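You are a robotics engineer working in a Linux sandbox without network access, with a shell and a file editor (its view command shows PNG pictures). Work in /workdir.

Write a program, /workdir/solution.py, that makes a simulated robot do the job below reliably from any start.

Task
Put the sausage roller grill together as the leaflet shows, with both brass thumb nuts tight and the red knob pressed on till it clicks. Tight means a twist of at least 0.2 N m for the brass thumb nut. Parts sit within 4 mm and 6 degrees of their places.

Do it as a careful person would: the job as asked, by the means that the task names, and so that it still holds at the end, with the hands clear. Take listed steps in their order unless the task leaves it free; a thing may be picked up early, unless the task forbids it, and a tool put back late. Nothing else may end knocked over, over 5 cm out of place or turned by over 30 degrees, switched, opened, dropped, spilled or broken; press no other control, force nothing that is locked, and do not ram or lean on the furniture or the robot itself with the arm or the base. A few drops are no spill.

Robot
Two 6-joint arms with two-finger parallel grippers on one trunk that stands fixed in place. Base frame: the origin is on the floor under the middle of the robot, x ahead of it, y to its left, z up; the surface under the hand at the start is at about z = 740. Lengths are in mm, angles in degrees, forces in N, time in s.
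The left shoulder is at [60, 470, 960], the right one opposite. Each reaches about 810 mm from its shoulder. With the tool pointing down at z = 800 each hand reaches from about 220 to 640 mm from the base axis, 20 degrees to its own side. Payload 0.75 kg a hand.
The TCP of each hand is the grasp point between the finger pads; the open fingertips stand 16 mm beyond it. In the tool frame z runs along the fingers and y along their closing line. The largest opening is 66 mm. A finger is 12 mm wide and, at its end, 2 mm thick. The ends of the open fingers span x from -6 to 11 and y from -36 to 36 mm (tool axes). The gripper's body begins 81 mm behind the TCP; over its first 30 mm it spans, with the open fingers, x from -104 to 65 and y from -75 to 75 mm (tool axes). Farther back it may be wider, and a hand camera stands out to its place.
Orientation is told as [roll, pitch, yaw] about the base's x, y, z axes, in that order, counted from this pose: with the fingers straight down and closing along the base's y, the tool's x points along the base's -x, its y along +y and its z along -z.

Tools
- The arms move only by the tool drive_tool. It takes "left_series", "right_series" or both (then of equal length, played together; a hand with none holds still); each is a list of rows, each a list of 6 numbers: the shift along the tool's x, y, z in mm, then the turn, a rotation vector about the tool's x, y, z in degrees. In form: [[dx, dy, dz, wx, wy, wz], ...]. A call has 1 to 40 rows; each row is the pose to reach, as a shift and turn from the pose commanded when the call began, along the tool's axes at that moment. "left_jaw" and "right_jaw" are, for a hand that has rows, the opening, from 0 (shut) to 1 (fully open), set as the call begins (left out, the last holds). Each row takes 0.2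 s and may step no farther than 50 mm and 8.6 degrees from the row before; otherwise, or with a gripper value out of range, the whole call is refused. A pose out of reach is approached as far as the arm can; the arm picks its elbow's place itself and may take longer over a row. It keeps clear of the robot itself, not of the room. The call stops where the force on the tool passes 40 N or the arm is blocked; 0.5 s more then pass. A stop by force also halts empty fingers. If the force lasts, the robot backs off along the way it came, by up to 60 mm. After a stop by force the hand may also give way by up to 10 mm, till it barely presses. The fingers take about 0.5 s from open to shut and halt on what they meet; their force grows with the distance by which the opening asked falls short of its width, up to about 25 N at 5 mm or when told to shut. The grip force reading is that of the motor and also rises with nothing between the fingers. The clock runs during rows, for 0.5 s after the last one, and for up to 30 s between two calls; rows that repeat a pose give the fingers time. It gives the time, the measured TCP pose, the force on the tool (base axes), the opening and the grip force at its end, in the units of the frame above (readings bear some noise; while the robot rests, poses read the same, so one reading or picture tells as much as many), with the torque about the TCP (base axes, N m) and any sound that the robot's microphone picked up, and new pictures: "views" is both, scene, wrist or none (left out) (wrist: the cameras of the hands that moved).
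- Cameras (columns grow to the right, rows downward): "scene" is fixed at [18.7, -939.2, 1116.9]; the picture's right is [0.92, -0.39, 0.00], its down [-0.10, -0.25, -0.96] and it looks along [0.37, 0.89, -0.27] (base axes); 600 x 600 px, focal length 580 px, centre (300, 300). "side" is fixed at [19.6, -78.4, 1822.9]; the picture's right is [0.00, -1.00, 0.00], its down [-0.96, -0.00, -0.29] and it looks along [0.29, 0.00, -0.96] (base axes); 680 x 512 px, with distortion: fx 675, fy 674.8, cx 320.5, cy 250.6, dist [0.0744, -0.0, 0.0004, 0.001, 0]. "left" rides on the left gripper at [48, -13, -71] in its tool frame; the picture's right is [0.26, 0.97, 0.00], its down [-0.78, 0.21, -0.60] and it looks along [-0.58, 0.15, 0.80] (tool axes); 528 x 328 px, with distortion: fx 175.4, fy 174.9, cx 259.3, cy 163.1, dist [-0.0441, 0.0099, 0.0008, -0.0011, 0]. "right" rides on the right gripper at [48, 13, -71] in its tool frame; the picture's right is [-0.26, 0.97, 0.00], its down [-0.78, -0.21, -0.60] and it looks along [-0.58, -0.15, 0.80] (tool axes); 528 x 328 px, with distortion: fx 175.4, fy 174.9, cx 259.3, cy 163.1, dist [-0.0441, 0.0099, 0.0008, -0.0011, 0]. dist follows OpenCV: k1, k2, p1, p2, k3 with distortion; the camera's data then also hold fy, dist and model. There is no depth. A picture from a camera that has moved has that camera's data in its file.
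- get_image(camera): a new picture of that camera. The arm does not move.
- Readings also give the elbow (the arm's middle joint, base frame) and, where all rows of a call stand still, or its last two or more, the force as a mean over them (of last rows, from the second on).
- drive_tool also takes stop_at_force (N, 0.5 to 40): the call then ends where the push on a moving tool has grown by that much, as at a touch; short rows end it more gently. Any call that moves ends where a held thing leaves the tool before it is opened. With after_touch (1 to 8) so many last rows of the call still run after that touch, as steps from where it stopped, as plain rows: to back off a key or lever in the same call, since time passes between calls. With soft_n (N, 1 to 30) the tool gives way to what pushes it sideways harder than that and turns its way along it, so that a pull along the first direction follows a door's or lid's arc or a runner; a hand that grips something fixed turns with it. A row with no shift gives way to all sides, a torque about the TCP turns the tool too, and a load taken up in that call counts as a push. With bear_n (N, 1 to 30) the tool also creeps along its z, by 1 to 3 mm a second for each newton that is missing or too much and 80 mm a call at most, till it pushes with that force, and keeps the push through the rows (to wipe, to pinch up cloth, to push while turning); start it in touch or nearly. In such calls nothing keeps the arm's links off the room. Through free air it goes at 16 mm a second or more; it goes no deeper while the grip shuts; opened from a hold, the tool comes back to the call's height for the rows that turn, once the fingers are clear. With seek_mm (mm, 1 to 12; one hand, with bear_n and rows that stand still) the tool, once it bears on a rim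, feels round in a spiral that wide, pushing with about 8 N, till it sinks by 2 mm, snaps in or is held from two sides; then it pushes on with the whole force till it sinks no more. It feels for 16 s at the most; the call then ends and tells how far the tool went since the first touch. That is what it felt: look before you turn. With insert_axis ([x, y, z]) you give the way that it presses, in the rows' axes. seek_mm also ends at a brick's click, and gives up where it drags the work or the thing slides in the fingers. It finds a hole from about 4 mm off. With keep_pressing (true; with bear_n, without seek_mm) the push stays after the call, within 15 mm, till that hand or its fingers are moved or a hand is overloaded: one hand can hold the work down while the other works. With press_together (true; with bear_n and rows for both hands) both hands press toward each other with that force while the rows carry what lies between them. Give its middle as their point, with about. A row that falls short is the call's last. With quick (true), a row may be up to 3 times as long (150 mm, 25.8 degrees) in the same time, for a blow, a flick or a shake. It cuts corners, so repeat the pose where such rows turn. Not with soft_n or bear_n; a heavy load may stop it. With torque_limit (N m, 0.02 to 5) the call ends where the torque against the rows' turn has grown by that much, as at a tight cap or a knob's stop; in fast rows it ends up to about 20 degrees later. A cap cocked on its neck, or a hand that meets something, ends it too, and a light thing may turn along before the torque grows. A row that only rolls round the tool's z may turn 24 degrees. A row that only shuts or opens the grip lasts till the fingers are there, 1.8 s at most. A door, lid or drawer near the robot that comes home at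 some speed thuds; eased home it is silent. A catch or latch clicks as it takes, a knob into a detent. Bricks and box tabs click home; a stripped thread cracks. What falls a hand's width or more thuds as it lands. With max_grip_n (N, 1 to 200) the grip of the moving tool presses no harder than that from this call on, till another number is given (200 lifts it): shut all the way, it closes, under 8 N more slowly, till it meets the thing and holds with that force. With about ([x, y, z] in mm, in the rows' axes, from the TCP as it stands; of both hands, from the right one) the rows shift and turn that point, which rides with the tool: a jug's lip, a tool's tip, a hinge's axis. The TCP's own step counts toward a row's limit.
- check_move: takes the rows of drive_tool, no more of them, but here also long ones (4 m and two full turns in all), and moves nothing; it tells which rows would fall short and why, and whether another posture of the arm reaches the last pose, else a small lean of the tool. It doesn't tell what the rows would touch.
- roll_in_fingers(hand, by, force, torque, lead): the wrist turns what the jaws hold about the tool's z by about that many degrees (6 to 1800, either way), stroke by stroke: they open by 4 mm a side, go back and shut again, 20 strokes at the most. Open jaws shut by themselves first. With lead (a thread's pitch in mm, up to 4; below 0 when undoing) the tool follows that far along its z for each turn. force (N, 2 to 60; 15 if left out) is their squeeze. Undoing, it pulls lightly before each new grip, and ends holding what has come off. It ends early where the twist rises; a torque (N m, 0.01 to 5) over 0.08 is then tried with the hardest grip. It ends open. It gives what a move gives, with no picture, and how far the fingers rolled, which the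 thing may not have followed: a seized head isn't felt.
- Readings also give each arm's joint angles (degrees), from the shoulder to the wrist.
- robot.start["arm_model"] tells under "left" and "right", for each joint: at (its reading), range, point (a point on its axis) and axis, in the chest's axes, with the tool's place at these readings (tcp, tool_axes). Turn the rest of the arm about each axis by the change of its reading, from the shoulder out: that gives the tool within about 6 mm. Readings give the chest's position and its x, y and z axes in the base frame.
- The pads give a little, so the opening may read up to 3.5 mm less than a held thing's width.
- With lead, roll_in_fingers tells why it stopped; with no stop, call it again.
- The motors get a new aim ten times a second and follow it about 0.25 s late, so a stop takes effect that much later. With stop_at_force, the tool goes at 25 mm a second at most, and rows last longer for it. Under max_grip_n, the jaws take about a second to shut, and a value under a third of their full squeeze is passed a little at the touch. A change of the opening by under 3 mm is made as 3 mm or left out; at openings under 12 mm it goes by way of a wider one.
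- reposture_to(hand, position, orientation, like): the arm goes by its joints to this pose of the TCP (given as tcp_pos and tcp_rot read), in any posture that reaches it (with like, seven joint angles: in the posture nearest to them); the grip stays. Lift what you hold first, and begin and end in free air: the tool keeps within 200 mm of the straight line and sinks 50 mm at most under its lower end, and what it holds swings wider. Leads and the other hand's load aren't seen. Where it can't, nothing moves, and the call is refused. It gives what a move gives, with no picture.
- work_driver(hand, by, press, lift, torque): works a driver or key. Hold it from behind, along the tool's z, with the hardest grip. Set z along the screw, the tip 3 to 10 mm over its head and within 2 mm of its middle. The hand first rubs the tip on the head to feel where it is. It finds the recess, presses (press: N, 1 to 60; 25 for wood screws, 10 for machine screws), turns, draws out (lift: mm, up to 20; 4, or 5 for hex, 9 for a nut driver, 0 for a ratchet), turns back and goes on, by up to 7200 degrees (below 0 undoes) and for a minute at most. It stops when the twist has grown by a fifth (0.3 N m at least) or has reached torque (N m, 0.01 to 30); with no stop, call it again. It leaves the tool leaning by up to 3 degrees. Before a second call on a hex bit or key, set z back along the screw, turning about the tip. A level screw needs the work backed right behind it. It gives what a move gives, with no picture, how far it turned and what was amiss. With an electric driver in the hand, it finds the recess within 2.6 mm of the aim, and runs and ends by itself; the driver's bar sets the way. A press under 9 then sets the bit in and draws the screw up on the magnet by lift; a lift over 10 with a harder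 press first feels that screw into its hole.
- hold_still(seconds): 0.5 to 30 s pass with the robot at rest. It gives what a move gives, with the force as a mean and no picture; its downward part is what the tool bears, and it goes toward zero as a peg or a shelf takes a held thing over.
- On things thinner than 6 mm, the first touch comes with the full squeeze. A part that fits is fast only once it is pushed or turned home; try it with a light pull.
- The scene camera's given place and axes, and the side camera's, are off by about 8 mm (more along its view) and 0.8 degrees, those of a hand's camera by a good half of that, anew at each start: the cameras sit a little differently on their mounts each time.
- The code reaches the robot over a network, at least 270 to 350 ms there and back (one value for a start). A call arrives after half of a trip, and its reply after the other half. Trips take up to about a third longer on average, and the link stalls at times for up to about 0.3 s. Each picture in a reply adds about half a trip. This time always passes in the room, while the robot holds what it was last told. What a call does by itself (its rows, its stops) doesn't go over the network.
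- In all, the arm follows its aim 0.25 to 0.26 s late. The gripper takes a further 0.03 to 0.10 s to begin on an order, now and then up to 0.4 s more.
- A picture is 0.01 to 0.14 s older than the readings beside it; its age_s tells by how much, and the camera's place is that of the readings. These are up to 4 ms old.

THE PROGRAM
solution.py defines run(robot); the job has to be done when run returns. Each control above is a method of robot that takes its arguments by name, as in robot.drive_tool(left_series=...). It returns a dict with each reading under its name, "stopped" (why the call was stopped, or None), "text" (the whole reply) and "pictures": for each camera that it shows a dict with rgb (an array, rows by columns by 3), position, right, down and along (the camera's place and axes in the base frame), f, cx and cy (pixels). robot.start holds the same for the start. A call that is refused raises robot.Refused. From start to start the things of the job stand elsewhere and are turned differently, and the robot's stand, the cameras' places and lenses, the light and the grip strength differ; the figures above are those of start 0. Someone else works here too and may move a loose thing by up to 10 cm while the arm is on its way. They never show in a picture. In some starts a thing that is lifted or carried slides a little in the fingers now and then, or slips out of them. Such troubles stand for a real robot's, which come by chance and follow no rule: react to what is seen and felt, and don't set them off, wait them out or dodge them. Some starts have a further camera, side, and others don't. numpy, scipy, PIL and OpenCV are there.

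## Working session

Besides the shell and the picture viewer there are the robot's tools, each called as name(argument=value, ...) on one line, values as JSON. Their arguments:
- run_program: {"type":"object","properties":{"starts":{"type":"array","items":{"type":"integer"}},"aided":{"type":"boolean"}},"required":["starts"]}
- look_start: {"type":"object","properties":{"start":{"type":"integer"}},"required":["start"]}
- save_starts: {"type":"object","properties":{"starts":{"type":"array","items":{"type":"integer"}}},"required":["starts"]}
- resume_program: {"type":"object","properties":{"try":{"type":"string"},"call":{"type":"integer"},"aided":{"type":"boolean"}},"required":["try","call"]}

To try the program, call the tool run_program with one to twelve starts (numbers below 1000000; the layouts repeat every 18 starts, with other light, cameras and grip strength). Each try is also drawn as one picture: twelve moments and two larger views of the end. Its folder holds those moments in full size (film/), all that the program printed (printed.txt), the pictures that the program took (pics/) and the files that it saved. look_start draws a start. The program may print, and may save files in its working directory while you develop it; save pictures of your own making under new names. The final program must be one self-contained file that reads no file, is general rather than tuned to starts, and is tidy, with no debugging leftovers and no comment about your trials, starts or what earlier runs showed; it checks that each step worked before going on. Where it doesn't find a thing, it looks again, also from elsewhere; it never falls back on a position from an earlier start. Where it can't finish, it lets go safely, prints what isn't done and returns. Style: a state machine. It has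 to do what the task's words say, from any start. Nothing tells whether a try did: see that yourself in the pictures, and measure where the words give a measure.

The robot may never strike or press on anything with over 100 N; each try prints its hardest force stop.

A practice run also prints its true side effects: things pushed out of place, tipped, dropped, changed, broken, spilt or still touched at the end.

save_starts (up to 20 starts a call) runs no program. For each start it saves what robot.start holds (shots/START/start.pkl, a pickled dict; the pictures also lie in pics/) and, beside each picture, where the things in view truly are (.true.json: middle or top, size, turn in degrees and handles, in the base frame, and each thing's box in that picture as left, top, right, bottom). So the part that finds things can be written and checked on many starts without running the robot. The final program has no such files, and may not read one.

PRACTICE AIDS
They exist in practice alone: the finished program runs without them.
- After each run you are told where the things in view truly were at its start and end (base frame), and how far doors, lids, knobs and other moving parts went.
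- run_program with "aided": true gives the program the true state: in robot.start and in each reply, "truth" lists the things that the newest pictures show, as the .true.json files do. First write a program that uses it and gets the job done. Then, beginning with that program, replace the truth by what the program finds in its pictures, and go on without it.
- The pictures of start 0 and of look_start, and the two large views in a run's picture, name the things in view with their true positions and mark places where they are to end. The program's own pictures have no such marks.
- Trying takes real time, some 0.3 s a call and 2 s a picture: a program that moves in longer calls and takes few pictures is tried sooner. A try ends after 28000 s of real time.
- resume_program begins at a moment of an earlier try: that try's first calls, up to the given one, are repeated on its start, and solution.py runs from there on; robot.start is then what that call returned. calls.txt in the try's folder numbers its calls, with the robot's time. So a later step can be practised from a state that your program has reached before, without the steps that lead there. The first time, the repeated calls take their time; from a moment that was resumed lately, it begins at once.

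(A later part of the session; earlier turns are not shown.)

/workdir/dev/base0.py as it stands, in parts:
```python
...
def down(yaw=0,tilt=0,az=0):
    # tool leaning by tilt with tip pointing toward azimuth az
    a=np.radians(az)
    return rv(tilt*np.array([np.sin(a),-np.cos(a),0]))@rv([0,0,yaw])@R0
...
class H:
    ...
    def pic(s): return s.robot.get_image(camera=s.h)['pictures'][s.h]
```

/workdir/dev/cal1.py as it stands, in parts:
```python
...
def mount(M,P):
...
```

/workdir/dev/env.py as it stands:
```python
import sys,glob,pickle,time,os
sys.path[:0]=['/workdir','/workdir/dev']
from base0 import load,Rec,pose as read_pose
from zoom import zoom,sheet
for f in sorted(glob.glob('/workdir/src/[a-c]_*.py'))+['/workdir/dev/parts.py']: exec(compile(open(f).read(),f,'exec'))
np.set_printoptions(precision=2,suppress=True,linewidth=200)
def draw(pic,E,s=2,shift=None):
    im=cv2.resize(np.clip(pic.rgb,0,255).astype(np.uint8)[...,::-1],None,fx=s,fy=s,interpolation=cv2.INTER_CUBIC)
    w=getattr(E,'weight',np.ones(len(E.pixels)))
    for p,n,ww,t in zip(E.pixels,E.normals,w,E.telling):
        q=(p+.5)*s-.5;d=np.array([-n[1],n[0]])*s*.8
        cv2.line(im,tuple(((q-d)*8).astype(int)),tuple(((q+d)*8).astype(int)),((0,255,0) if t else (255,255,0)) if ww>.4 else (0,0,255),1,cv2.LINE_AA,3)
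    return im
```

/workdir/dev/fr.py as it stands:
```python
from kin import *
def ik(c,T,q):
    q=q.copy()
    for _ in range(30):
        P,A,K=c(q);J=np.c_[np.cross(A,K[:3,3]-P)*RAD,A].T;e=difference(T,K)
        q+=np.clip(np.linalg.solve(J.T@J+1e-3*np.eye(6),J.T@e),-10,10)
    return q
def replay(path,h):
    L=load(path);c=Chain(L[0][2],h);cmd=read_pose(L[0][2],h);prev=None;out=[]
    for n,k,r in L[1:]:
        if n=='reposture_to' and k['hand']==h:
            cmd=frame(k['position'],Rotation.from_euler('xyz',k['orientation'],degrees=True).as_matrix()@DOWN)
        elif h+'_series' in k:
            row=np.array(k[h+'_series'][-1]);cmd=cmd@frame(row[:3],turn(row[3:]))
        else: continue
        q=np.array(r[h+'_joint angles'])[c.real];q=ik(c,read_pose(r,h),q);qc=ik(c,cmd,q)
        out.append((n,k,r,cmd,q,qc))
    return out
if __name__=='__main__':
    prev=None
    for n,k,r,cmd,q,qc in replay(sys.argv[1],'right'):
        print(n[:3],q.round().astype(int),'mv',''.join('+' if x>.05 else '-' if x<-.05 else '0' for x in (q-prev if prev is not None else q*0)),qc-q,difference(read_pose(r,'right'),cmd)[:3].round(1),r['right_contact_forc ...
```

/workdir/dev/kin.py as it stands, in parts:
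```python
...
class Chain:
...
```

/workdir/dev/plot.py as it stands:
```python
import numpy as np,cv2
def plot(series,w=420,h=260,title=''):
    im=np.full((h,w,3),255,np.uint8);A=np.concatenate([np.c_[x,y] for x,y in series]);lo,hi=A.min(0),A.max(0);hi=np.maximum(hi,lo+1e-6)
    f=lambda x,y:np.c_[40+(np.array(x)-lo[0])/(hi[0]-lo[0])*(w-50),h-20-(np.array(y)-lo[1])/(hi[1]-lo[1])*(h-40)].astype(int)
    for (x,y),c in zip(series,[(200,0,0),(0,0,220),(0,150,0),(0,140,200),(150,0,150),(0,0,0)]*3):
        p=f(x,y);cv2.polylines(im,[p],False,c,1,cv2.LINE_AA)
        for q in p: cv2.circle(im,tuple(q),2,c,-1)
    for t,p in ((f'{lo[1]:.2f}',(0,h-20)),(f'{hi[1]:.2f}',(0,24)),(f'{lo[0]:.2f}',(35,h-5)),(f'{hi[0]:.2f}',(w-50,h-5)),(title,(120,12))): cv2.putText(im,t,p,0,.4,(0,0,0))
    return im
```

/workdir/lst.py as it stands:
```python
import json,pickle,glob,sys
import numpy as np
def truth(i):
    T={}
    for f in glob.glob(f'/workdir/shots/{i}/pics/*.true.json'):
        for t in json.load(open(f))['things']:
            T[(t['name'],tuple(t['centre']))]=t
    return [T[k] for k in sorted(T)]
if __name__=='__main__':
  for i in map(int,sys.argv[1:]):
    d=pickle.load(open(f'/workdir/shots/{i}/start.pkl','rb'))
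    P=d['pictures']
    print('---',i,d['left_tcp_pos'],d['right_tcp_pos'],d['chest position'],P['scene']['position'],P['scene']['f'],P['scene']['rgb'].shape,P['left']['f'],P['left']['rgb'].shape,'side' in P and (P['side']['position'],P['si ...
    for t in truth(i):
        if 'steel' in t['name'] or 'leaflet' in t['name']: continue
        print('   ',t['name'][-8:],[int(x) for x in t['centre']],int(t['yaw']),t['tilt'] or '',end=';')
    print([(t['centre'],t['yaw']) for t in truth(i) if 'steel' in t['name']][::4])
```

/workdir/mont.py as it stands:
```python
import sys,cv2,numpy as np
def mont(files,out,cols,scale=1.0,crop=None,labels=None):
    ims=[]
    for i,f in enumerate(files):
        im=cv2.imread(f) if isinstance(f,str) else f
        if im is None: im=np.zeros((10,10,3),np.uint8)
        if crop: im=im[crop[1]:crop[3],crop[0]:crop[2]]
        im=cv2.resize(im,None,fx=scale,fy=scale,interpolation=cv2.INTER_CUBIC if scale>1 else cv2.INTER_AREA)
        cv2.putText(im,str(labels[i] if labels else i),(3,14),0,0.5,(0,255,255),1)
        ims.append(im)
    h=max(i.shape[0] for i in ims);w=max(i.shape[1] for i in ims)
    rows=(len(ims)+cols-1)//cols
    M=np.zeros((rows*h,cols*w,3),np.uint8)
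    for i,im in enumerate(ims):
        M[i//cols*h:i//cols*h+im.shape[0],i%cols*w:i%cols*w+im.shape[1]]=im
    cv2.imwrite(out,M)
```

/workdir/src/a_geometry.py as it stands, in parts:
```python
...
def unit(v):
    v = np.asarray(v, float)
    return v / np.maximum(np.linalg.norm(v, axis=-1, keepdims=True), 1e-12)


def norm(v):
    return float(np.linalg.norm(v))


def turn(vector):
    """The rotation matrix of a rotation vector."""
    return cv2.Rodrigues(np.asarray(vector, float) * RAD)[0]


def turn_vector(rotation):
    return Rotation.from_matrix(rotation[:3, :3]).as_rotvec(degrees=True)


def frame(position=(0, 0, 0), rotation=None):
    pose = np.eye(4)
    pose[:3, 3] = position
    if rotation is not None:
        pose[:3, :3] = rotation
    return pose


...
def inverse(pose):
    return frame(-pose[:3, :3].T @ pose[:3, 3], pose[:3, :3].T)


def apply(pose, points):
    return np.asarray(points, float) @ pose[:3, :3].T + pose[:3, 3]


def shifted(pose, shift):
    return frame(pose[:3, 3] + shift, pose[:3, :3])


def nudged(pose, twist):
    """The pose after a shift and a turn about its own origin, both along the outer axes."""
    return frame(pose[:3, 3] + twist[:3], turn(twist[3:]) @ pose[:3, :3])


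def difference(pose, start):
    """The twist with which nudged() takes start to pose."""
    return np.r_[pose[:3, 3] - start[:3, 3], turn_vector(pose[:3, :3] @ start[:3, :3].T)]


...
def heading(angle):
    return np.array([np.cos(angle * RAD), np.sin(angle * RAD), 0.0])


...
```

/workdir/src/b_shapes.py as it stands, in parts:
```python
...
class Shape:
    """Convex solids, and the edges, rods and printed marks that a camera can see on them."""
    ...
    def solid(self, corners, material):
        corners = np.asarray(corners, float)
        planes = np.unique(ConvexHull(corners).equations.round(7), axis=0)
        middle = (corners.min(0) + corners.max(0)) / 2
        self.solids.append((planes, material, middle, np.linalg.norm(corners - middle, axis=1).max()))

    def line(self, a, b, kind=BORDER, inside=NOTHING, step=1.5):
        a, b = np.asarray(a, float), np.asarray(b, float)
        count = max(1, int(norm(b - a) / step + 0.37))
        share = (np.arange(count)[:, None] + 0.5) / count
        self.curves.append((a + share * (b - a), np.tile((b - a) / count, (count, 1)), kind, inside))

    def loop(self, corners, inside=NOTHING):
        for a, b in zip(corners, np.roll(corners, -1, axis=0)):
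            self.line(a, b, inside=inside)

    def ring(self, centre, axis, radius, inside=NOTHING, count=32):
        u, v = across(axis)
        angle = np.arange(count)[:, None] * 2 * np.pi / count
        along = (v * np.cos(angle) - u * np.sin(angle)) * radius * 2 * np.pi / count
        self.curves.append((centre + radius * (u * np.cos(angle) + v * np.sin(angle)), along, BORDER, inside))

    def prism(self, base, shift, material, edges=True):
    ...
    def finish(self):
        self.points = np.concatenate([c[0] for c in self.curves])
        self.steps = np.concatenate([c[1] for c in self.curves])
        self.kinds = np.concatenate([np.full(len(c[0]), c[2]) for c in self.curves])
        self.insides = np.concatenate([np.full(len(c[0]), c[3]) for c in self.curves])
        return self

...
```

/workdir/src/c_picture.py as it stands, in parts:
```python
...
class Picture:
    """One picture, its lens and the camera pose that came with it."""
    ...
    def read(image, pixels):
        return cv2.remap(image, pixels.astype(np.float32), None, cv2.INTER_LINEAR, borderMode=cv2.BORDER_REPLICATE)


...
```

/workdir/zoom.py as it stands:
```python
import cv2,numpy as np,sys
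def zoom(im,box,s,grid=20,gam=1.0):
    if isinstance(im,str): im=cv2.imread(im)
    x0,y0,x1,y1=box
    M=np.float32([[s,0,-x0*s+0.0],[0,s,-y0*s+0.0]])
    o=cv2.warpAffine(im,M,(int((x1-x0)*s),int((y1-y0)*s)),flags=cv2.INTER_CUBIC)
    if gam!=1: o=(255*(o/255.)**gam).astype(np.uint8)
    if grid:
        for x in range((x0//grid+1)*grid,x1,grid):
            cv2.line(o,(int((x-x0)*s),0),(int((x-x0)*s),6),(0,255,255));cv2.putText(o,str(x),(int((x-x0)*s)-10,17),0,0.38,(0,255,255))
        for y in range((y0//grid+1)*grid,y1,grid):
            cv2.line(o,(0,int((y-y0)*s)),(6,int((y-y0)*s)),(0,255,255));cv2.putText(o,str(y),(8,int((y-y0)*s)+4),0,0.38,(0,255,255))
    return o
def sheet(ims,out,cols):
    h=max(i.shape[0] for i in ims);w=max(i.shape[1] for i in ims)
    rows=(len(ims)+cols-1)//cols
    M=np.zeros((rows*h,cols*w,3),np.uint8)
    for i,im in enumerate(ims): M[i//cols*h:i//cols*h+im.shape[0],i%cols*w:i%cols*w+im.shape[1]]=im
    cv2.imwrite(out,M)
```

View /workdir/tmp/a.png

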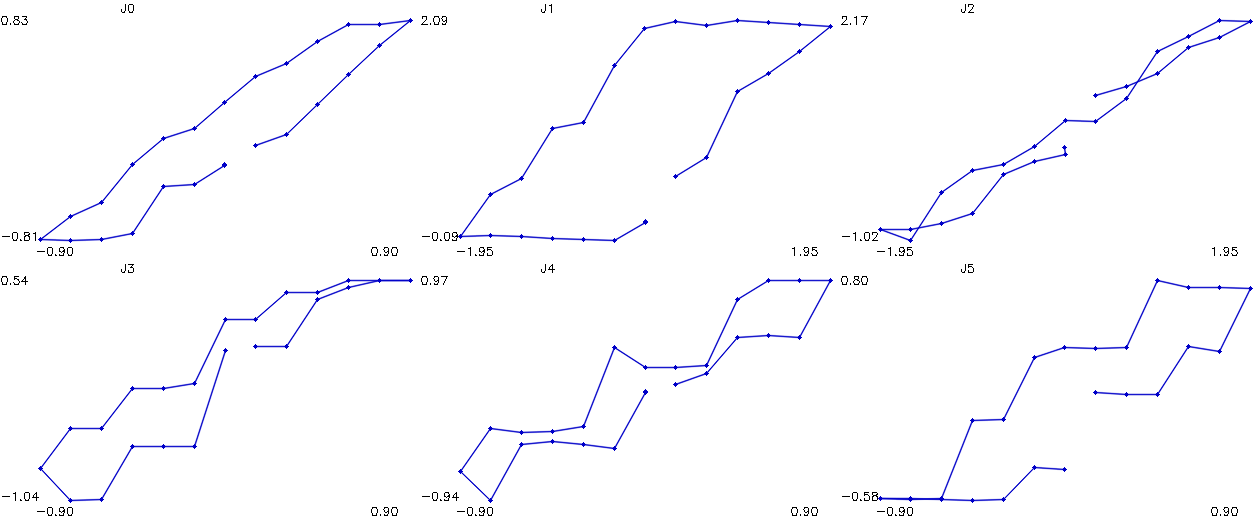

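```bash
cd /workdir
python3 - <<'E'
from lst import truth
for i in range(18):
    T=truth(i);g=lambda n:[t for t in T if n in t['name']]
    b=g('board')[0]['centre'];s=f"{i:2d} board {b[0]:.0f},{b[1]:.0f} "
    for n in ('body','pan','bar','nut','knob','cradle'):
        for t in g(n):
            if n=='body' and 'leaf' in t['name']: continue
            s+=f"| {n[:2]} {t['centre'][0]-b[0]:.0f},{t['centre'][1]-b[1]:.0f}"+(f" y{t['yaw']+90:.0f}" if abs(t['yaw']+90)>1.5 and n in('body','pan','bar','cradle') else '')+(f" T{t['tilt']:.0f} z{t['centre'][2]:.0f}" if t['tilt']>3 else '')+' '
    print(s)
E
```

```text
 0 board 410,-60 | bo 2,-7 y257 | pa 38,-235 | ba 40,-402 | ba 40,-352 | nu -144,-167 | nu -138,-286 | kn -117,-379 | cr 0,275 
 1 board 510,-60 | bo 10,-1 | pa 38,-235 | ba 40,-402 | ba 40,-352 | nu -148,-66 | nu -144,-323 | kn -140,-382 | cr 0,275 
 2 board 460,-110 | bo 10,-1 | pa 38,-235 | ba 40,-402 | ba 40,-352 | nu -170,67 T54 z752 | nu -143,-296 | kn -112,-367 | cr 0,275 
 3 board 456,-62 | bo 10,-1 | pa 34,-236 | ba -6,-357 y177 | ba 33,-403 | nu -174,-20 T90 z753 | nu -123,-258 | kn -125,-307 | cr 4,275 
 4 board 451,-111 | bo 10,0 | pa 38,-235 | ba 39,-402 | ba 148,-357 y-4 | nu -143,-140 | nu -99,-252 | kn -113,-388 | cr 1,275 
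 5 board 410,-60 | bo 10,-1 | pa 38,-235 | ba 40,-402 | ba 40,-352 | nu -140,-99 | nu -118,-260 | kn -98,-355 | cr 0,275 
 6 board 460,-60 | bo 8,-12 | pa 38,-235 | ba 40,-402 | ba 40,-352 | nu -138,-78 | nu -119,-283 | kn -115,-378 | cr 0,275 
 7 board 510,-60 | bo 10,-1 | pa 38,-235 | ba 40,-352 | ba 50,-398 y-10 | nu -126,-455 T90 z754 | nu -110,-275 | kn -98,-353 | cr 0,275 
 8 board 458,-99 | bo 10,0 | pa 39,-234 | ba 42,-401 | ba 42,-351 | nu -153,-25 | nu -109,-281 | kn -133,-408 | cr -1,275 
 9 board 510,-10 | bo 10,-1 | pa 38,-235 | ba 40,-402 | ba 40,-352 | nu -136,-332 | nu -133,-93 | kn -103,-396 | cr 0,275 
10 board 509,-111 | bo 24,16 y170 | pa 40,-235 | ba 43,-352 | ba 44,-402 | nu -128,120 | nu -104,-395 | kn -119,-266 | cr -2,275 
11 board 460,-60 | bo -22,6 y116 | pa 38,-235 | ba 31,-403 | ba 40,-352 | nu -140,-175 | nu -118,-260 | kn -115,-335 | cr 0,275 
12 board 403,-61 | bo 10,0 | pa 42,-234 | ba 29,-339 y178 | ba 47,-401 | nu -134,-117 | nu -114,-261 | kn -109,-336 | cr -4,275 
13 board 442,-91 | bo 10,-1 | pa 34,-236 | ba 33,-403 | ba 131,-360 y174 | nu -143,35 | nu -39,-352 | kn -109,-382 | cr 6,274 
14 board 460,-110 | bo 18,32 y101 | pa 38,-235 | ba 40,-402 | ba 40,-352 | nu -154,-174 | nu -118,-260 | kn -115,-335 | cr 0,275 
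15 board 460,-110 | bo 10,-1 | pa 38,-235 | ba 40,-402 | ba 40,-352 | nu -154,-96 | nu -121,-388 | kn -140,-316 | cr 0,275 
16 board 510,-160 | bo 24,-1 y-3 | pa 38,-235 | ba 40,-402 | ba 40,-352 | nu -169,-9 T59 z752 | nu -134,-267 | kn -145,-341 | cr 0,275 
17 board 447,63 | bo 10,-1 | pa 36,-236 | ba 35,-403 | ba 60,-352 y181 | nu -136,-76 | nu -109,-346 | kn -112,-407 | cr 4,275 
```

```bash
cd /workdir; python3 - <<'E'
from mont import mont
import glob,os
I=[i for i in (2,3,7,10,11,14,16,5) ]
mont([f'shots/{i}/pics/000_scene.png' if os.path.exists(f'shots/{i}/pics/000_scene.png') else glob.glob(f'shots/{i}/pics/*scene.png')[0] for i in I],'tmp/a.png',4,0.75,labels=I)
E
```

```text
(no output)
```

View /workdir/tmp/a.png

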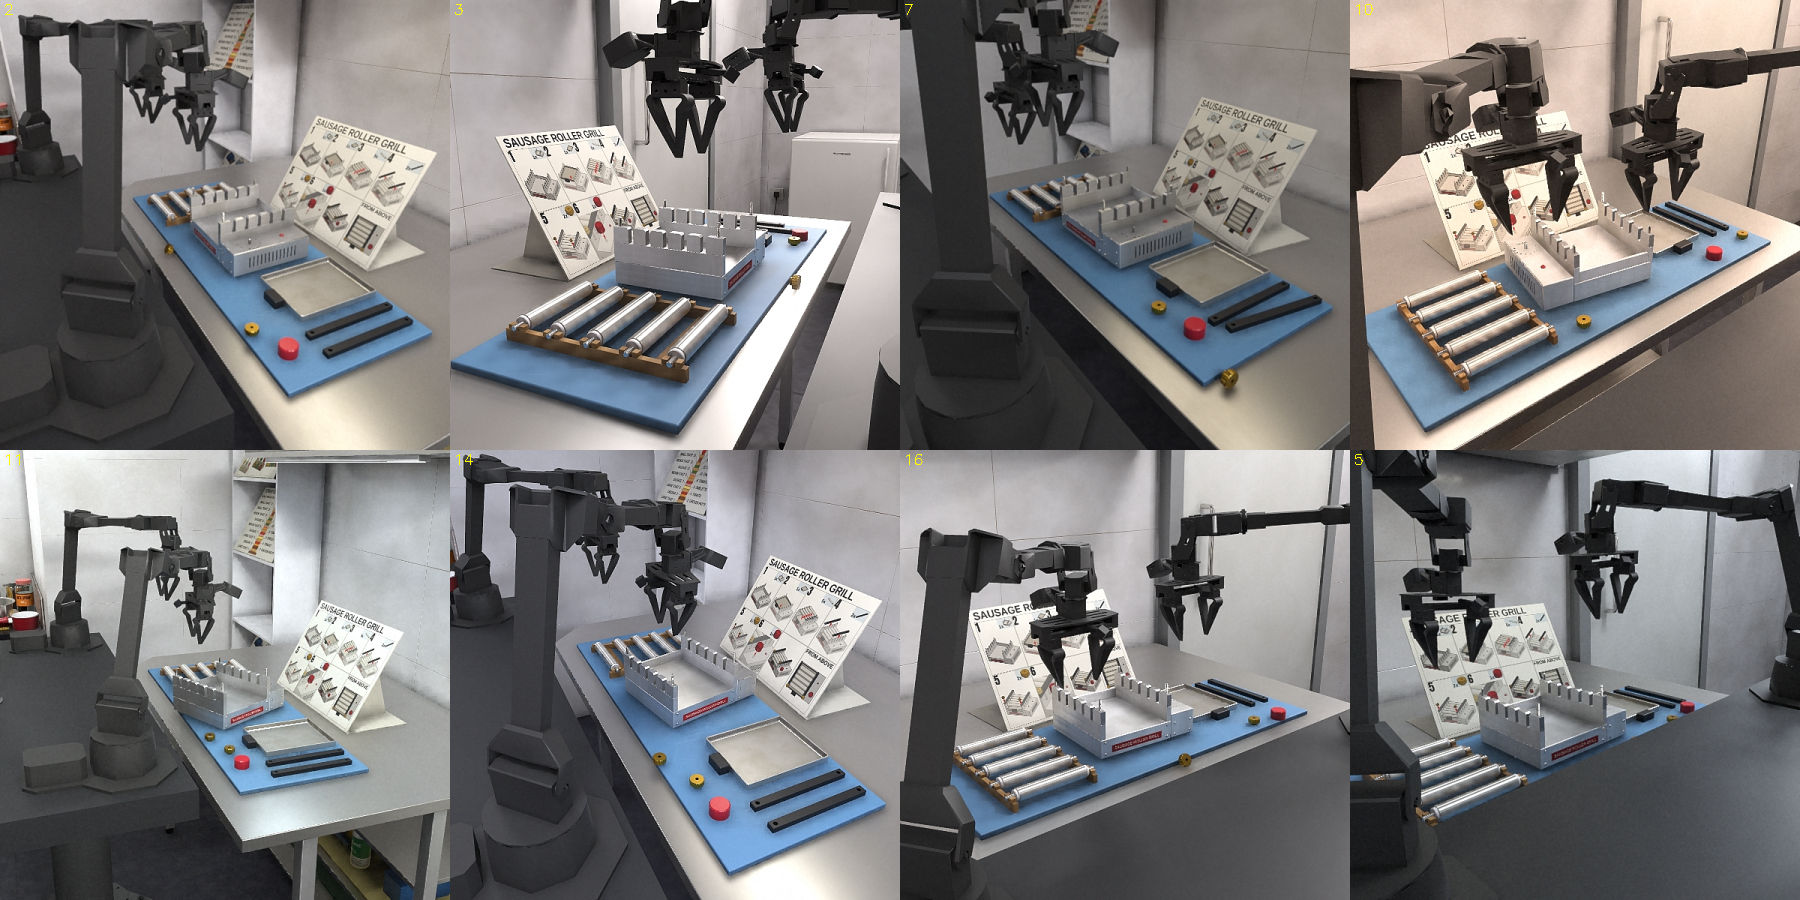

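```bash
cd /workdir
cat > src/d_parts.py <<'E'


# ---------------------------------------------------------------- the parts

TABLE_TOP, BOARD_TOP = 740.0, 752.0
BOARD_HALF = np.array([160.0, 440.0])
BODY_HALF = np.array([100.0, 123.5])
WALLS = (-52.5, 117.5)
BAY_MIDDLE, BAY_FLOOR, SLOT_BOTTOM, WALL_TOP = 32.5, 46.0, 80.0, 108.0
SLOTS = 33.0 * np.arange(-2, 3)
STUD_X, STUD_TOP, PIN_TOP = 90.0, 131.5, 122.0
SPINDLE, BOX_TOP = np.array([-45.3, -95.0, 73.5]), 60.0
ROLLER_RADIUS, PIN_RADIUS, CRADLE_HEIGHT = 12.5, 3.5, 21.5
BAR_HEIGHT, NUT_HEIGHT, NUT_BOSS, NUT_RADIUS, KNOB_HEIGHT, KNOB_RADIUS = 10.5, 16.0, 7.0, 13.0, 21.5, 17.5
FINGERTIP, PAD_MIDDLE = 16.0, 3.0


def rectangle(half, z=0.0):
    return np.array([(-half[0], -half[1], z), (half[0], -half[1], z), (half[0], half[1], z), (-half[0], half[1], z)])


def board_shape():
    shape = Shape()
    shape.prism(rectangle(BOARD_HALF), (TABLE_TOP - BOARD_TOP) * Z, BLUE, edges=False)
    for z in (0, TABLE_TOP - BOARD_TOP):
        shape.loop(rectangle(BOARD_HALF, z))
    return shape.finish()


def body_shape():
    """x runs from the label to the back, y from the control box to the far wall."""
    shape, (deep, wide), feet = Shape(), BODY_HALF, 3.0
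    box_side, bay = WALLS[0] - 6, (WALLS[0] + 6, WALLS[1] - 6)
    shape.box((-deep, deep), (box_side, wide), (feet, BAY_FLOOR), STEEL, edges=False)
    shape.box((-deep, deep), (-wide, box_side), (feet, BOX_TOP), STEEL, edges=False)
    shape.box((deep - 6, deep), bay, (BAY_FLOOR, 69), STEEL)
    shape.loop(rectangle(BODY_HALF, feet))
    shape.loop(rectangle((deep, (wide + box_side) / 2), BOX_TOP) + (box_side - wide) / 2 * Y)
    shape.loop(rectangle((deep, (bay[1] - bay[0]) / 2), BAY_FLOOR) + BAY_MIDDLE * Y)
    for x in (-deep, deep):
        for y, low, high in ((-wide, feet, BOX_TOP), (box_side, BOX_TOP, WALL_TOP), (bay[0], BAY_FLOOR, WALL_TOP),
                             (bay[1], BAY_FLOOR, WALL_TOP), (wide, feet, WALL_TOP)):
            shape.line((x, y, low), (x, y, high))
    notch = [(-7.5, WALL_TOP), (-4.6, WALL_TOP - 3.3), (-4.6, SLOT_BOTTOM)]
    notch += [(-x, z) for x, z in reversed(notch)]
    comb = [(-deep, WALL_TOP)] + [(slot + x, z) for slot in SLOTS for x, z in notch] + [(deep, WALL_TOP)]
    for wall in WALLS:
        shape.box((-deep, deep), (wall - 6, wall + 6), (BAY_FLOOR, SLOT_BOTTOM), STEEL, edges=False)
        for tooth in np.split(np.array([(-deep, SLOT_BOTTOM), *comb, (deep, SLOT_BOTTOM)]), range(5, 34, 6)):
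            shape.prism([(x, wall - 6, z) for x, z in tooth], 12 * Y, STEEL, edges=False)
        for ((xa, za), (xb, zb)), y in itertools.product(itertools.pairwise(comb), (wall - 6, wall + 6)):
            shape.line((xa, y, za), (xb, y, zb))
        for x, z in comb:
            shape.line((x, wall - 6, z), (x, wall + 6, z))
        for x, top in ((-STUD_X, STUD_TOP), (STUD_X, PIN_TOP)):
            shape.rod((x, wall, WALL_TOP), (x, wall, top), 2.8, STEEL, (False, True))
    dial = np.r_[SPINDLE[:2], BOX_TOP]
    shape.rod(dial, SPINDLE, 2.8, STEEL, (False, True))
    shape.ring(np.array([41, -95.5, BOX_TOP + 1]), Z, 4.3, RED, 16)
    for angle in np.linspace(-117.6, 117.6, 11):
        dot = dial + 24.3 * heading(angle)
        for way in (heading(angle), heading(angle + 90)):
            shape.line(dot - 5 * way, dot + 5 * way, DARK_LINE, step=10)
    for x in np.linspace(-60, 60, 13):
        shape.line((x, -wide, 14), (x, -wide, 39.7), DARK_LINE, step=8)
    shape.loop(np.array([(-deep, 98, 9), (-deep, -34, 9), (-deep, -34, 27.3), (-deep, 98, 27.3)]), RED)
    return shape.finish()


def pan_shape():
    """The origin lies under the middle of the tray, and the handle points along -x."""
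    shape, deep, wide, high = Shape(), 94.2, 77.5, 15.2
    shape.box((-deep, deep), (-wide, wide), (0, 2), STEEL, edges=False)
    for side in (-1, 1):
        shape.box(sorted((side * deep, side * (deep - 2.5))), (-wide, wide), (0, high), STEEL, edges=False)
        shape.box((-deep, deep), sorted((side * wide, side * (wide - 2.5))), (0, high), STEEL, edges=False)
    for z in (0, high):
        corners = rectangle((deep, wide), z)
        for a, b in zip(corners, np.roll(corners, -1, axis=0)):
            shape.line(a + 5 * unit(b - a), b - 5 * unit(b - a))
    shape.box((-117.8, -deep), (-21.3, 21.3), (2, 18.4), BLACK)
    return shape.finish()


def roller_shape():
    shape = Shape()
    shape.rod(-74 * Y, 74 * Y, ROLLER_RADIUS, STEEL)
    for end in (-Y, Y):
        shape.rod(74 * end, 78 * end, 10.5, STEEL, (False, True))
        shape.rod(78 * end, 94 * end, PIN_RADIUS, STEEL, (False, True))
    return shape.finish()


def bar_shape():
    shape = Shape()
    shape.prism(rectangle((100, 7.7)), BAR_HEIGHT * Z, BLACK)
    for x in (-STUD_X, STUD_X):
        shape.ring(np.array([x, 0, BAR_HEIGHT]), Z, 3.7, INK, 20)
    return shape.finish()


def nut_shape():
    shape = Shape()
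    shape.rod(NUT_BOSS * Z, NUT_HEIGHT * Z, NUT_RADIUS, BRASS)
    shape.rod(0 * Z, NUT_BOSS * Z, 7, BRASS, (True, False))
    shape.ring(NUT_HEIGHT * Z, Z, 2.6, INK, 16)
    return shape.finish()


def knob_shape():
    shape = Shape()
    shape.rod(0 * Z, KNOB_HEIGHT * Z, KNOB_RADIUS, RED)
    return shape.finish()


def cradle_shape():
    shape = Shape()
    for rail in ((80.4, 90.5), (-90.5, -80.4)):
        shape.box((-135, 135), rail, (0, 17.2), WOOD)
        for x, side in itertools.product(1 + 58 * np.arange(-2, 3), (-1, 1)):
            shape.box(sorted((x + 3.5 * side, x + 13 * side)), rail, (17.2, 24.1), WOOD)
    for x in (-87.2, 87.2):
        shape.box((x - 8, x + 8), (-80.4, 80.4), (0, 4.6), WOOD)
    return shape.finish()


def finger_shape(side):
    """One finger in tool axes, with its pad at y = 0."""
    shape, mirror = Shape(), np.array([1, side, 1])
    far_tip, near_tip, back_tip = mirror * [(-1, 0, FINGERTIP), (8.6, 0, FINGERTIP), (8.6, 2, FINGERTIP)]
    far_root, back_root = mirror * [(-26.1, 6.8, -55), (16.9, 20.2, -25)]
    rest = mirror * [(-1, 2, FINGERTIP), (17, 4, -25), (-26.1, 20.2, -55), (20, 6.8, -45), (20, 28, -45)]
    shape.solid([far_tip, near_tip, back_tip, far_root, back_root, *rest], BLACK)
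    profile = ((20, -38), (27, -45), (31, -52), (31, -62), (-28, -58), (-28, -80), (22, -80))
    shape.solid(mirror * [(x, y, z) for x, z in profile for y in (6, 28)], BLACK)
    for a, b in ((far_tip, near_tip), (far_tip, far_root), (back_tip, back_root)):
        shape.line(a, b, step=0.8)
    return shape.finish()


def hand_shape():
    """The gripper's body and the housings on either side of it, in tool axes."""
    shape = Shape()
    shape.box((-30, 30), (-75, 75), (-115, -81), BLACK)
    shape.box((-104, 30), (-30, 30), (-200, -81), BLACK)
    shape.box((30, 65), (-35, 35), (-115, -75), BLACK)
    return shape.finish()


SHAPES = {"board": board_shape(), "body": body_shape(), "pan": pan_shape(), "roller": roller_shape(),
          "bar": bar_shape(), "nut": nut_shape(), "knob": knob_shape(), "cradle": cradle_shape()}
FINGERS, HAND = (finger_shape(-1), finger_shape(1)), hand_shape()
E
cat > src/e_arm.py <<'E'


# ---------------------------------------------------------------- the arms

JOINT_AXES = np.array([Z, Y, Y, X, Y, X])
TOOL_AXES = np.c_[-Z, Y, X]
UPPER_ARM, FOREARM, HAND_LENGTH = 305.8, 300.0, 199.7
LINKS = np.array([0 * X, UPPER_ARM * Z, FOREARM * X, 0 * X, HAND_LENGTH * X, 0 * X])
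JOINT_RANGE = np.array([(-120, 120), (-85, 79), (-76, 74), (-150, 150), (8, 123), (-171, 171)], float)


def forward(base, joints):
    """The tool's pose, and its twist for each degree of each joint."""
    pose, origins, axes = base, [], []
    for axis, link, angle in zip(JOINT_AXES, LINKS, joints):
        origins.append(pose[:3, 3])
        axes.append(pose[:3, :3] @ axis)
        rotation = turn(axis * angle)
        pose = pose @ frame(rotation @ link, rotation)
    return pose @ frame(rotation=TOOL_AXES), np.c_[np.cross(axes, pose[:3, 3] - origins) * RAD, axes].T


def backward(base, pose):
    """The joint angles, elbow up, that bring the tool to a pose or as near as the arm is long."""
    local = inverse(base) @ pose
    wrist = apply(local, -HAND_LENGTH * Z)
    span = min(norm(wrist), UPPER_ARM + FOREARM - 0.1)
    at_shoulder = np.arccos(np.clip((span ** 2 + UPPER_ARM ** 2 - FOREARM ** 2) / (2 * span * UPPER_ARM), -1, 1))
    at_elbow = np.arccos(np.clip((UPPER_ARM ** 2 + FOREARM ** 2 - span ** 2) / (2 * UPPER_ARM * FOREARM), -1, 1))
    slew = np.arctan2(wrist[1], wrist[0]) / RAD
    lift = (np.arctan2(norm(wrist[:2]), wrist[2]) - at_shoulder) / RAD
    elbow = 90 - at_elbow / RAD
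    rest = (turn(slew * Z) @ turn((lift + elbow) * Y)).T @ local[:3, :3] @ TOOL_AXES.T
    hand = np.arctan2(rest[1, 0], -rest[2, 0]), np.arccos(np.clip(rest[0, 0], -1, 1)), np.arctan2(rest[0, 1], rest[0, 2])
    return np.r_[slew, lift, elbow, np.degrees(hand)]


def friction_band(joints):
    """How far each joint's aim lies from the joint while it runs down and while it runs up."""
    upper, fore = joints[1] * RAD, (joints[1] + joints[2]) * RAD
    load = np.array([0, 0.6 * np.sin(upper) + 0.55 * np.cos(fore), np.cos(fore), 0, 0, 0])
    sag = -np.array([0, 1.15, 0.55, 0, 0, 0]) * load
    width = np.array([0.17, 0.3, 0.2, 0.15, 0.15, 0.3]) + np.array([0, 0.55, 0.2, 0, 0, 0]) * np.abs(load)
    return np.array([sag - width, sag + width])


class Arm:
    """One arm: its readings, what is known of their errors, and moves to true poses."""

    def __init__(self, robot, name):
        self.robot, self.name = robot, name
        self.side = 1 if name == "left" else -1
        self.shoulder = frame(np.add(robot.start["chest position"], robot.start["arm_model"][name]["point"][1]))
        self.base, self.offsets, self.slack = self.shoulder, np.zeros(6), np.zeros(6)
        self.take(robot.start)
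        self.aim, self.band_error = self.joints, np.zeros((2, 6))
        self.mount = inverse(self.reading) @ Picture(robot.start["pictures"][name]).given

    def take(self, reply):
        """Takes in the readings of a reply."""
        rotation = Rotation.from_euler("xyz", reply[self.name + "_tcp_rot"], degrees=True).as_matrix() @ DOWN
        self.reading = frame(reply[self.name + "_tcp_pos"], rotation)
        self.joints = backward(self.shoulder, self.reading)
        self.opening = reply[self.name + "_gripper_width"]
        self.force = np.array(reply.get(self.name + "_mean force", reply[self.name + "_contact_force"]))
        self.reply = reply

    @property
    def pose(self):
        return nudged(forward(self.base, self.joints + self.offsets)[0], self.slack)

    def solve(self, pose):
        return backward(self.base, nudged(pose, -self.slack)) - self.offsets

    def margin(self, pose):
        """By how many degrees the joints keep within their ranges at a pose."""
        joints = self.solve(pose)
        return float(np.minimum(joints - JOINT_RANGE[:, 0], JOINT_RANGE[:, 1] - joints).min())

    def band(self, joints):
        return friction_band(joints) + self.band_error

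    def route(self, pose, straight=True, speed=1.0):
        """Joint angles, one set for each row, on the way to a pose."""
        start, twist = self.pose, difference(pose, self.pose)
        goal = self.solve(pose)
        shares = np.linspace(0, 1, 25)
        if straight:
            way = np.array([self.solve(nudged(start, twist * share)) for share in shares])
        else:
            way = self.joints + shares[:, None] * (goal - self.joints)
        poses = [forward(self.base, joints)[0] for joints in way]
        steps = [difference(b, a) for a, b in itertools.pairwise(poses)]
        rows = np.cumsum([1e-9] + [max(norm(s[:3]) / 34, norm(s[3:]) / 6.5) / speed + 1e-9 for s in steps])
        ticks = np.linspace(0, rows[-1], int(rows[-1]) + 2)[1:]
        return np.array([np.interp(ticks, rows, column) for column in way.T]).T

    def aims(self, way):
        """The aims that lead the joints along a way in spite of sag and friction."""
        aims, joints, lag = [], self.joints, self.aim - self.joints
        band = self.band(joints)
        for goal in way:
            lag = lag + (self.band(goal) - band).mean(0)
            band, moves = self.band(goal), np.abs(goal - joints) > 0.04
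            lag = np.where(moves, np.where(goal > joints, band[1], band[0]), np.clip(lag, band[0], band[1]))
            joints = np.where(moves, goal, joints)
            aims.append(joints + lag)
        return aims

    def rows(self, aims):
        """The rows of one call that lead through the first aims, and the aims that are left."""
        start = last = forward(self.shoulder, self.aim)[0]
        rows, aims = [], list(aims)
        while aims and len(rows) < 36:
            self.aim = aims.pop(0)
            goal = forward(self.shoulder, self.aim)[0]
            twist = difference(goal, last)
            count = int(max(norm(twist[:3]) / 49, norm(twist[3:]) / 8.4)) + 1
            for share in np.arange(1, count + 1) / count:
                step = inverse(start) @ nudged(last, twist * share)
                rows.append(np.r_[step[:3, 3], turn_vector(step)].tolist())
            last = goal
        return rows, aims

    def drive(self, aims, jaw=None, **options):
        if jaw is not None:
            options[self.name + "_jaw"] = float(np.clip(jaw / 66, 0, 1))
        while len(aims):
            rows, aims = self.rows(aims)
            self.take(self.robot.drive_tool(**{self.name + "_series": rows}, **options))
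            if self.reply["stopped"]:
                self.aim = self.joints
                return False
        return True

    def learn(self, before):
        """After a free move each joint that ran rests at the edge of its friction band."""
        lag, band, moved = self.aim - self.joints, self.band(self.joints), self.joints - before
        for edge, sign in enumerate((-1, 1)):
            update = (sign * moved > 0.08) | (sign * (lag - band[edge]) > 0)
            self.band_error[edge] += np.where(update, 0.7 * (lag - band[edge]), 0)

    def move(self, pose, straight=True, speed=1.0, **options):
        """Goes through free air to a true pose."""
        way = self.route(pose, straight, speed)
        before = way[-2] if len(way) > 1 else self.joints
        done = self.drive(self.aims(way), **options)
        if done and np.abs(way[-1] - self.joints).max() < 3:
            self.learn(before + (self.joints - way[-1]) * (len(way) > 1))
        return done
E
cat > dev/env.py <<'E'
import sys,glob,pickle,time,os
sys.path[:0]=['/workdir','/workdir/dev']
from base0 import load,Rec,pose as read_pose,down
from zoom import zoom,sheet
for f in sorted(glob.glob('/workdir/src/[a-z]_*.py')): exec(compile(open(f).read(),f,'exec'))
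np.set_printoptions(precision=2,suppress=True,linewidth=200)
def draw(pic,E,s=2,im=None):
    if im is None: im=cv2.resize(np.clip(pic.rgb,0,255).astype(np.uint8)[...,::-1],None,fx=s,fy=s,interpolation=cv2.INTER_CUBIC)
    if E is None: return im
    w=getattr(E,'weight',np.ones(len(E.pixels)))
    for p,n,ww,t in zip(E.pixels,E.normals,w,E.telling):
        q=(p+.5)*s-.5;d=np.array([-n[1],n[0]])*s*.8
        cv2.line(im,tuple(((q-d)*8).astype(int)),tuple(((q+d)*8).astype(int)),((0,255,0) if t else (255,255,0)) if ww>.4 else (0,0,255),1,cv2.LINE_AA,3)
    return im
E
cat > solution.py <<'E'
import sys;sys.path.insert(0,'/workdir/dev')
from env import *
def run(robot):
    rng=np.random.default_rng(1);log=[]
    A=Arm(robot,'right')
    print(A.joints,robot.start['right_joint angles'],difference(A.pose,A.reading))
    for k in range(14):
        while True:
            T=frame([rng.uniform(280,600),rng.uniform(-450,-50),rng.uniform(960,1000)],down(rng.uniform(-90,130),rng.uniform(0,25)*(k%2),rng.uniform(0,60)))
            if A.margin(T)>5: break
        for j,dz in enumerate((0,0,0,0,0,-15,-15,-15,-30,0)):
            G=shifted(T,[0,0,dz]);b=A.joints
            A.move(G,straight=j>0,speed=1 if j==0 else .3);log.append((k,j,b,A.joints,A.aim,difference(A.pose,G),A.force,A.reply['right_ft_torque'],A.solve(G)))
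    pickle.dump(log,open('log2.pkl','wb'))
    E=np.array([l[5] for l in log]).reshape(14,10,6);print(np.sqrt((E**2).mean(0)))
E
cd dev; python3 -c "
from env import *
r=pickle.load(open('/workdir/shots/0/start.pkl','rb'))
class R: start=r
for h in ('left','right'):
    A=Arm(R,h);print(A.joints,r[h+'_joint angles'],difference(A.pose,A.reading),A.mount[:3,3]);print(A.rows(A.aims(A.route(shifted(A.pose,[0,0,-50])))))
"
```

```text
[-50.53  19.43 -20.14   0.07  91.43 -50.42] [50.5, 8.2, 0.0, 81.0, 0.0, 91.5, 50.3] [0. 0. 0. 0. 0. 0.] [ 47.97 -12.35 -70.5 ]
([[-0.7455660400042348, -0.9495443888514501, 23.171503838774242, 0.34609517248091176, -0.2859601668928673, 0.005717380489298239], [-0.9916404511669157, -1.3012027862605464, 48.18932979548663, 0.3442224291546641, -0.28366496928650536, 0.011656191513305105]], [])
[ 51.42  24.64 -25.2    0.09  91.4   51.12] [51.4, 13.5, 0.0, 75.9, 0.1, 91.5, 51.1] [-0.  0. -0.  0. -0.  0.] [ 48.97  13.01 -70.63]
([[-0.815422235905487, 0.9529067913124152, 22.87986808081132, -0.37299482833475045, -0.3009088809846962, 0.00691667568616388], [-1.1591245379257202, 1.312211296198626, 47.89639712736607, -0.3702902459745445, -0.2996159340766262, 0.014096477600206325]], [])
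```

run_program(starts=[6,15])

```text
start 6: the program ran to its end; ended at 207 s after 140 calls; force stops 0; side effects: none; picture: runs/007_start6/film.png
truly, at the start (base frame, mm): roller grill body middle [468.0, -72.0, 818.0], turned -90.0 degrees; grease pan middle [498.0, -295.0, 762.0], turned -90.0 degrees; steel roller middle [345.0, 215.0, 774.0], turned -90.0 degrees; steel roller middle [403.0, 215.0, 774.0], turned -90.0 degrees; steel roller middle [461.0, 215.0, 774.0], turned -90.0 degrees; steel roller middle [519.0, 215.0, 774.0], turned -90.0 degrees; steel roller middle [577.0, 215.0, 774.0], turned -90.0 degrees; black keeper bar middle [500.0, -412.0, 757.0], turned -90.0 degrees; black keeper bar middle [500.0, -462.0, 757.0], turned -90.0 degrees; brass thumb nut middle [322.0, -138.0, 760.0], turned -174.0 degrees; brass thumb nut middle [341.0, -343.0, 760.0], turned -19.0 degrees; red heat knob middle [345.0, -438.0, 763.0], turned 130.0 degrees; blue prep board middle [460.0, -60.0, 746.0], turned -90.0 degrees; roller cradle middle [460.0, 215.0, 764.0], turned -90.0 degrees
truly, at the end (base frame, mm): roller grill body middle [468.0, -72.0, 818.0], turned -90.0 degrees; grease pan middle [498.0, -295.0, 762.0], turned -90.0 degrees; steel roller middle [345.0, 215.0, 774.0], turned -90.0 degrees; steel roller middle [403.0, 215.0, 774.0], turned -90.0 degrees; steel roller middle [461.0, 215.0, 774.0], turned -90.0 degrees; steel roller middle [519.0, 215.0, 774.0], turned -90.0 degrees; steel roller middle [577.0, 215.0, 774.0], turned -90.0 degrees; black keeper bar middle [500.0, -412.0, 757.0], turned -90.0 degrees; black keeper bar middle [500.0, -462.0, 757.0], turned -90.0 degrees; brass thumb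 nut middle [322.0, -138.0, 760.0], turned -174.0 degrees; brass thumb nut middle [341.0, -343.0, 760.0], turned -19.0 degrees; red heat knob middle [345.0, -438.0, 763.0], turned 130.0 degrees; roller cradle middle [460.0, 215.0, 764.0], turned -90.0 degrees; blue prep board middle [460.0, -60.0, 746.0], turned -90.0 degrees
[ 52.79  30.9  -30.67  -0.05  90.49  52.59] [52.8, 19.7, 0.0, 70.5, 0.0, 90.6, 52.5] [ 0.  0.  0.  0. -0.  0.]
[[1.07 1.1  3.03 0.5  0.52 0.2 ]
 [0.81 0.51 1.17 0.31 0.28 0.18]
 [1.04 0.63 1.51 0.19 0.32 0.16]
 [0.92 0.86 1.77 0.2  0.3  0.24]
 [1.19 0.74 1.45 0.23 0.37 0.27]
 [1.32 1.03 1.75 0.21 0.27 0.29]
 [0.99 1.01 2.05 0.31 0.26 0.14]
 [0.45 0.59 1.18 0.12 0.22 0.2 ]
 [0.92 0.86 1.54 0.2  0.27 0.24]
 [0.77 1.19 1.2  0.18 0.2  0.18]]

start 15: the program ran to its end; ended at 204 s after 140 calls; force stops 0; side effects: none; picture: runs/007_start15/film.png
truly, at the start (base frame, mm): roller grill body middle [470.0, -111.0, 818.0], turned -90.0 degrees; grease pan middle [498.0, -345.0, 762.0], turned -90.0 degrees; steel roller middle [345.0, 165.0, 774.0], turned -90.0 degrees; steel roller middle [403.0, 165.0, 774.0], turned -90.0 degrees; steel roller middle [461.0, 165.0, 774.0], turned -90.0 degrees; steel roller middle [519.0, 165.0, 774.0], turned -90.0 degrees; steel roller middle [577.0, 165.0, 774.0], turned -90.0 degrees; black keeper bar middle [500.0, -462.0, 757.0], turned -90.0 degrees; black keeper bar middle [500.0, -512.0, 757.0], turned -90.0 degrees; brass thumb nut middle [306.0, -206.0, 760.0], turned -54.0 degrees; brass thumb nut middle [339.0, -498.0, 760.0], turned -157.0 degrees; red heat knob middle [320.0, -426.0, 763.0], turned -163.0 degrees; roller cradle middle [460.0, 165.0, 764.0], turned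 -90.0 degrees; blue prep board middle [460.0, -110.0, 746.0], turned -90.0 degrees
truly, at the end (base frame, mm): roller grill body middle [470.0, -111.0, 818.0], turned -90.0 degrees; grease pan middle [498.0, -345.0, 762.0], turned -90.0 degrees; steel roller middle [345.0, 165.0, 774.0], turned -90.0 degrees; steel roller middle [403.0, 165.0, 774.0], turned -90.0 degrees; steel roller middle [461.0, 165.0, 774.0], turned -90.0 degrees; steel roller middle [519.0, 165.0, 774.0], turned -90.0 degrees; steel roller middle [577.0, 165.0, 774.0], turned -90.0 degrees; black keeper bar middle [500.0, -462.0, 757.0], turned -90.0 degrees; black keeper bar middle [500.0, -512.0, 757.0], turned -90.0 degrees; brass thumb nut middle [306.0, -206.0, 760.0], turned -54.0 degrees; brass thumb nut middle [339.0, -498.0, 760.0], turned -157.0 degrees; red heat knob middle [320.0, -426.0, 763.0], turned -163.0 degrees; roller cradle middle [460.0, 165.0, 764.0], turned -90.0 degrees; blue prep board middle [460.0, -110.0, 746.0], turned -90.0 degrees; roller grill leaflet middle [741.0, -72.0, 873.0], turned -88.0 degrees
[ 50.78  21.48 -24.65   0.21  93.87  50.49] [50.8, 10.2, 0.0, 76.6, 0.3, 93.9, 50.5] [ 0. -0.  0. -0.  0. -0.]
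[[1.12 0.97 4.19 0.41 0.49 0.27]
 [1.25 0.9  3.49 0.28 0.42 0.22]
 [1.04 0.75 2.85 0.21 0.32 0.18]
 [1.17 0.73 2.41 0.23 0.31 0.31]
 [0.81 0.68 1.09 0.25 0.2  0.23]
 [1.14 0.69 1.65 0.29 0.34 0.24]
 [0.69 0.53 1.36 0.16 0.27 0.14]
 [0.75 0.81 2.97 0.18 0.37 0.19]
 [0.97 0.74 1.96 0.16 0.32 0.26]
 [1.06 1.02 1.87 0.2  0.25 0.21]]
```

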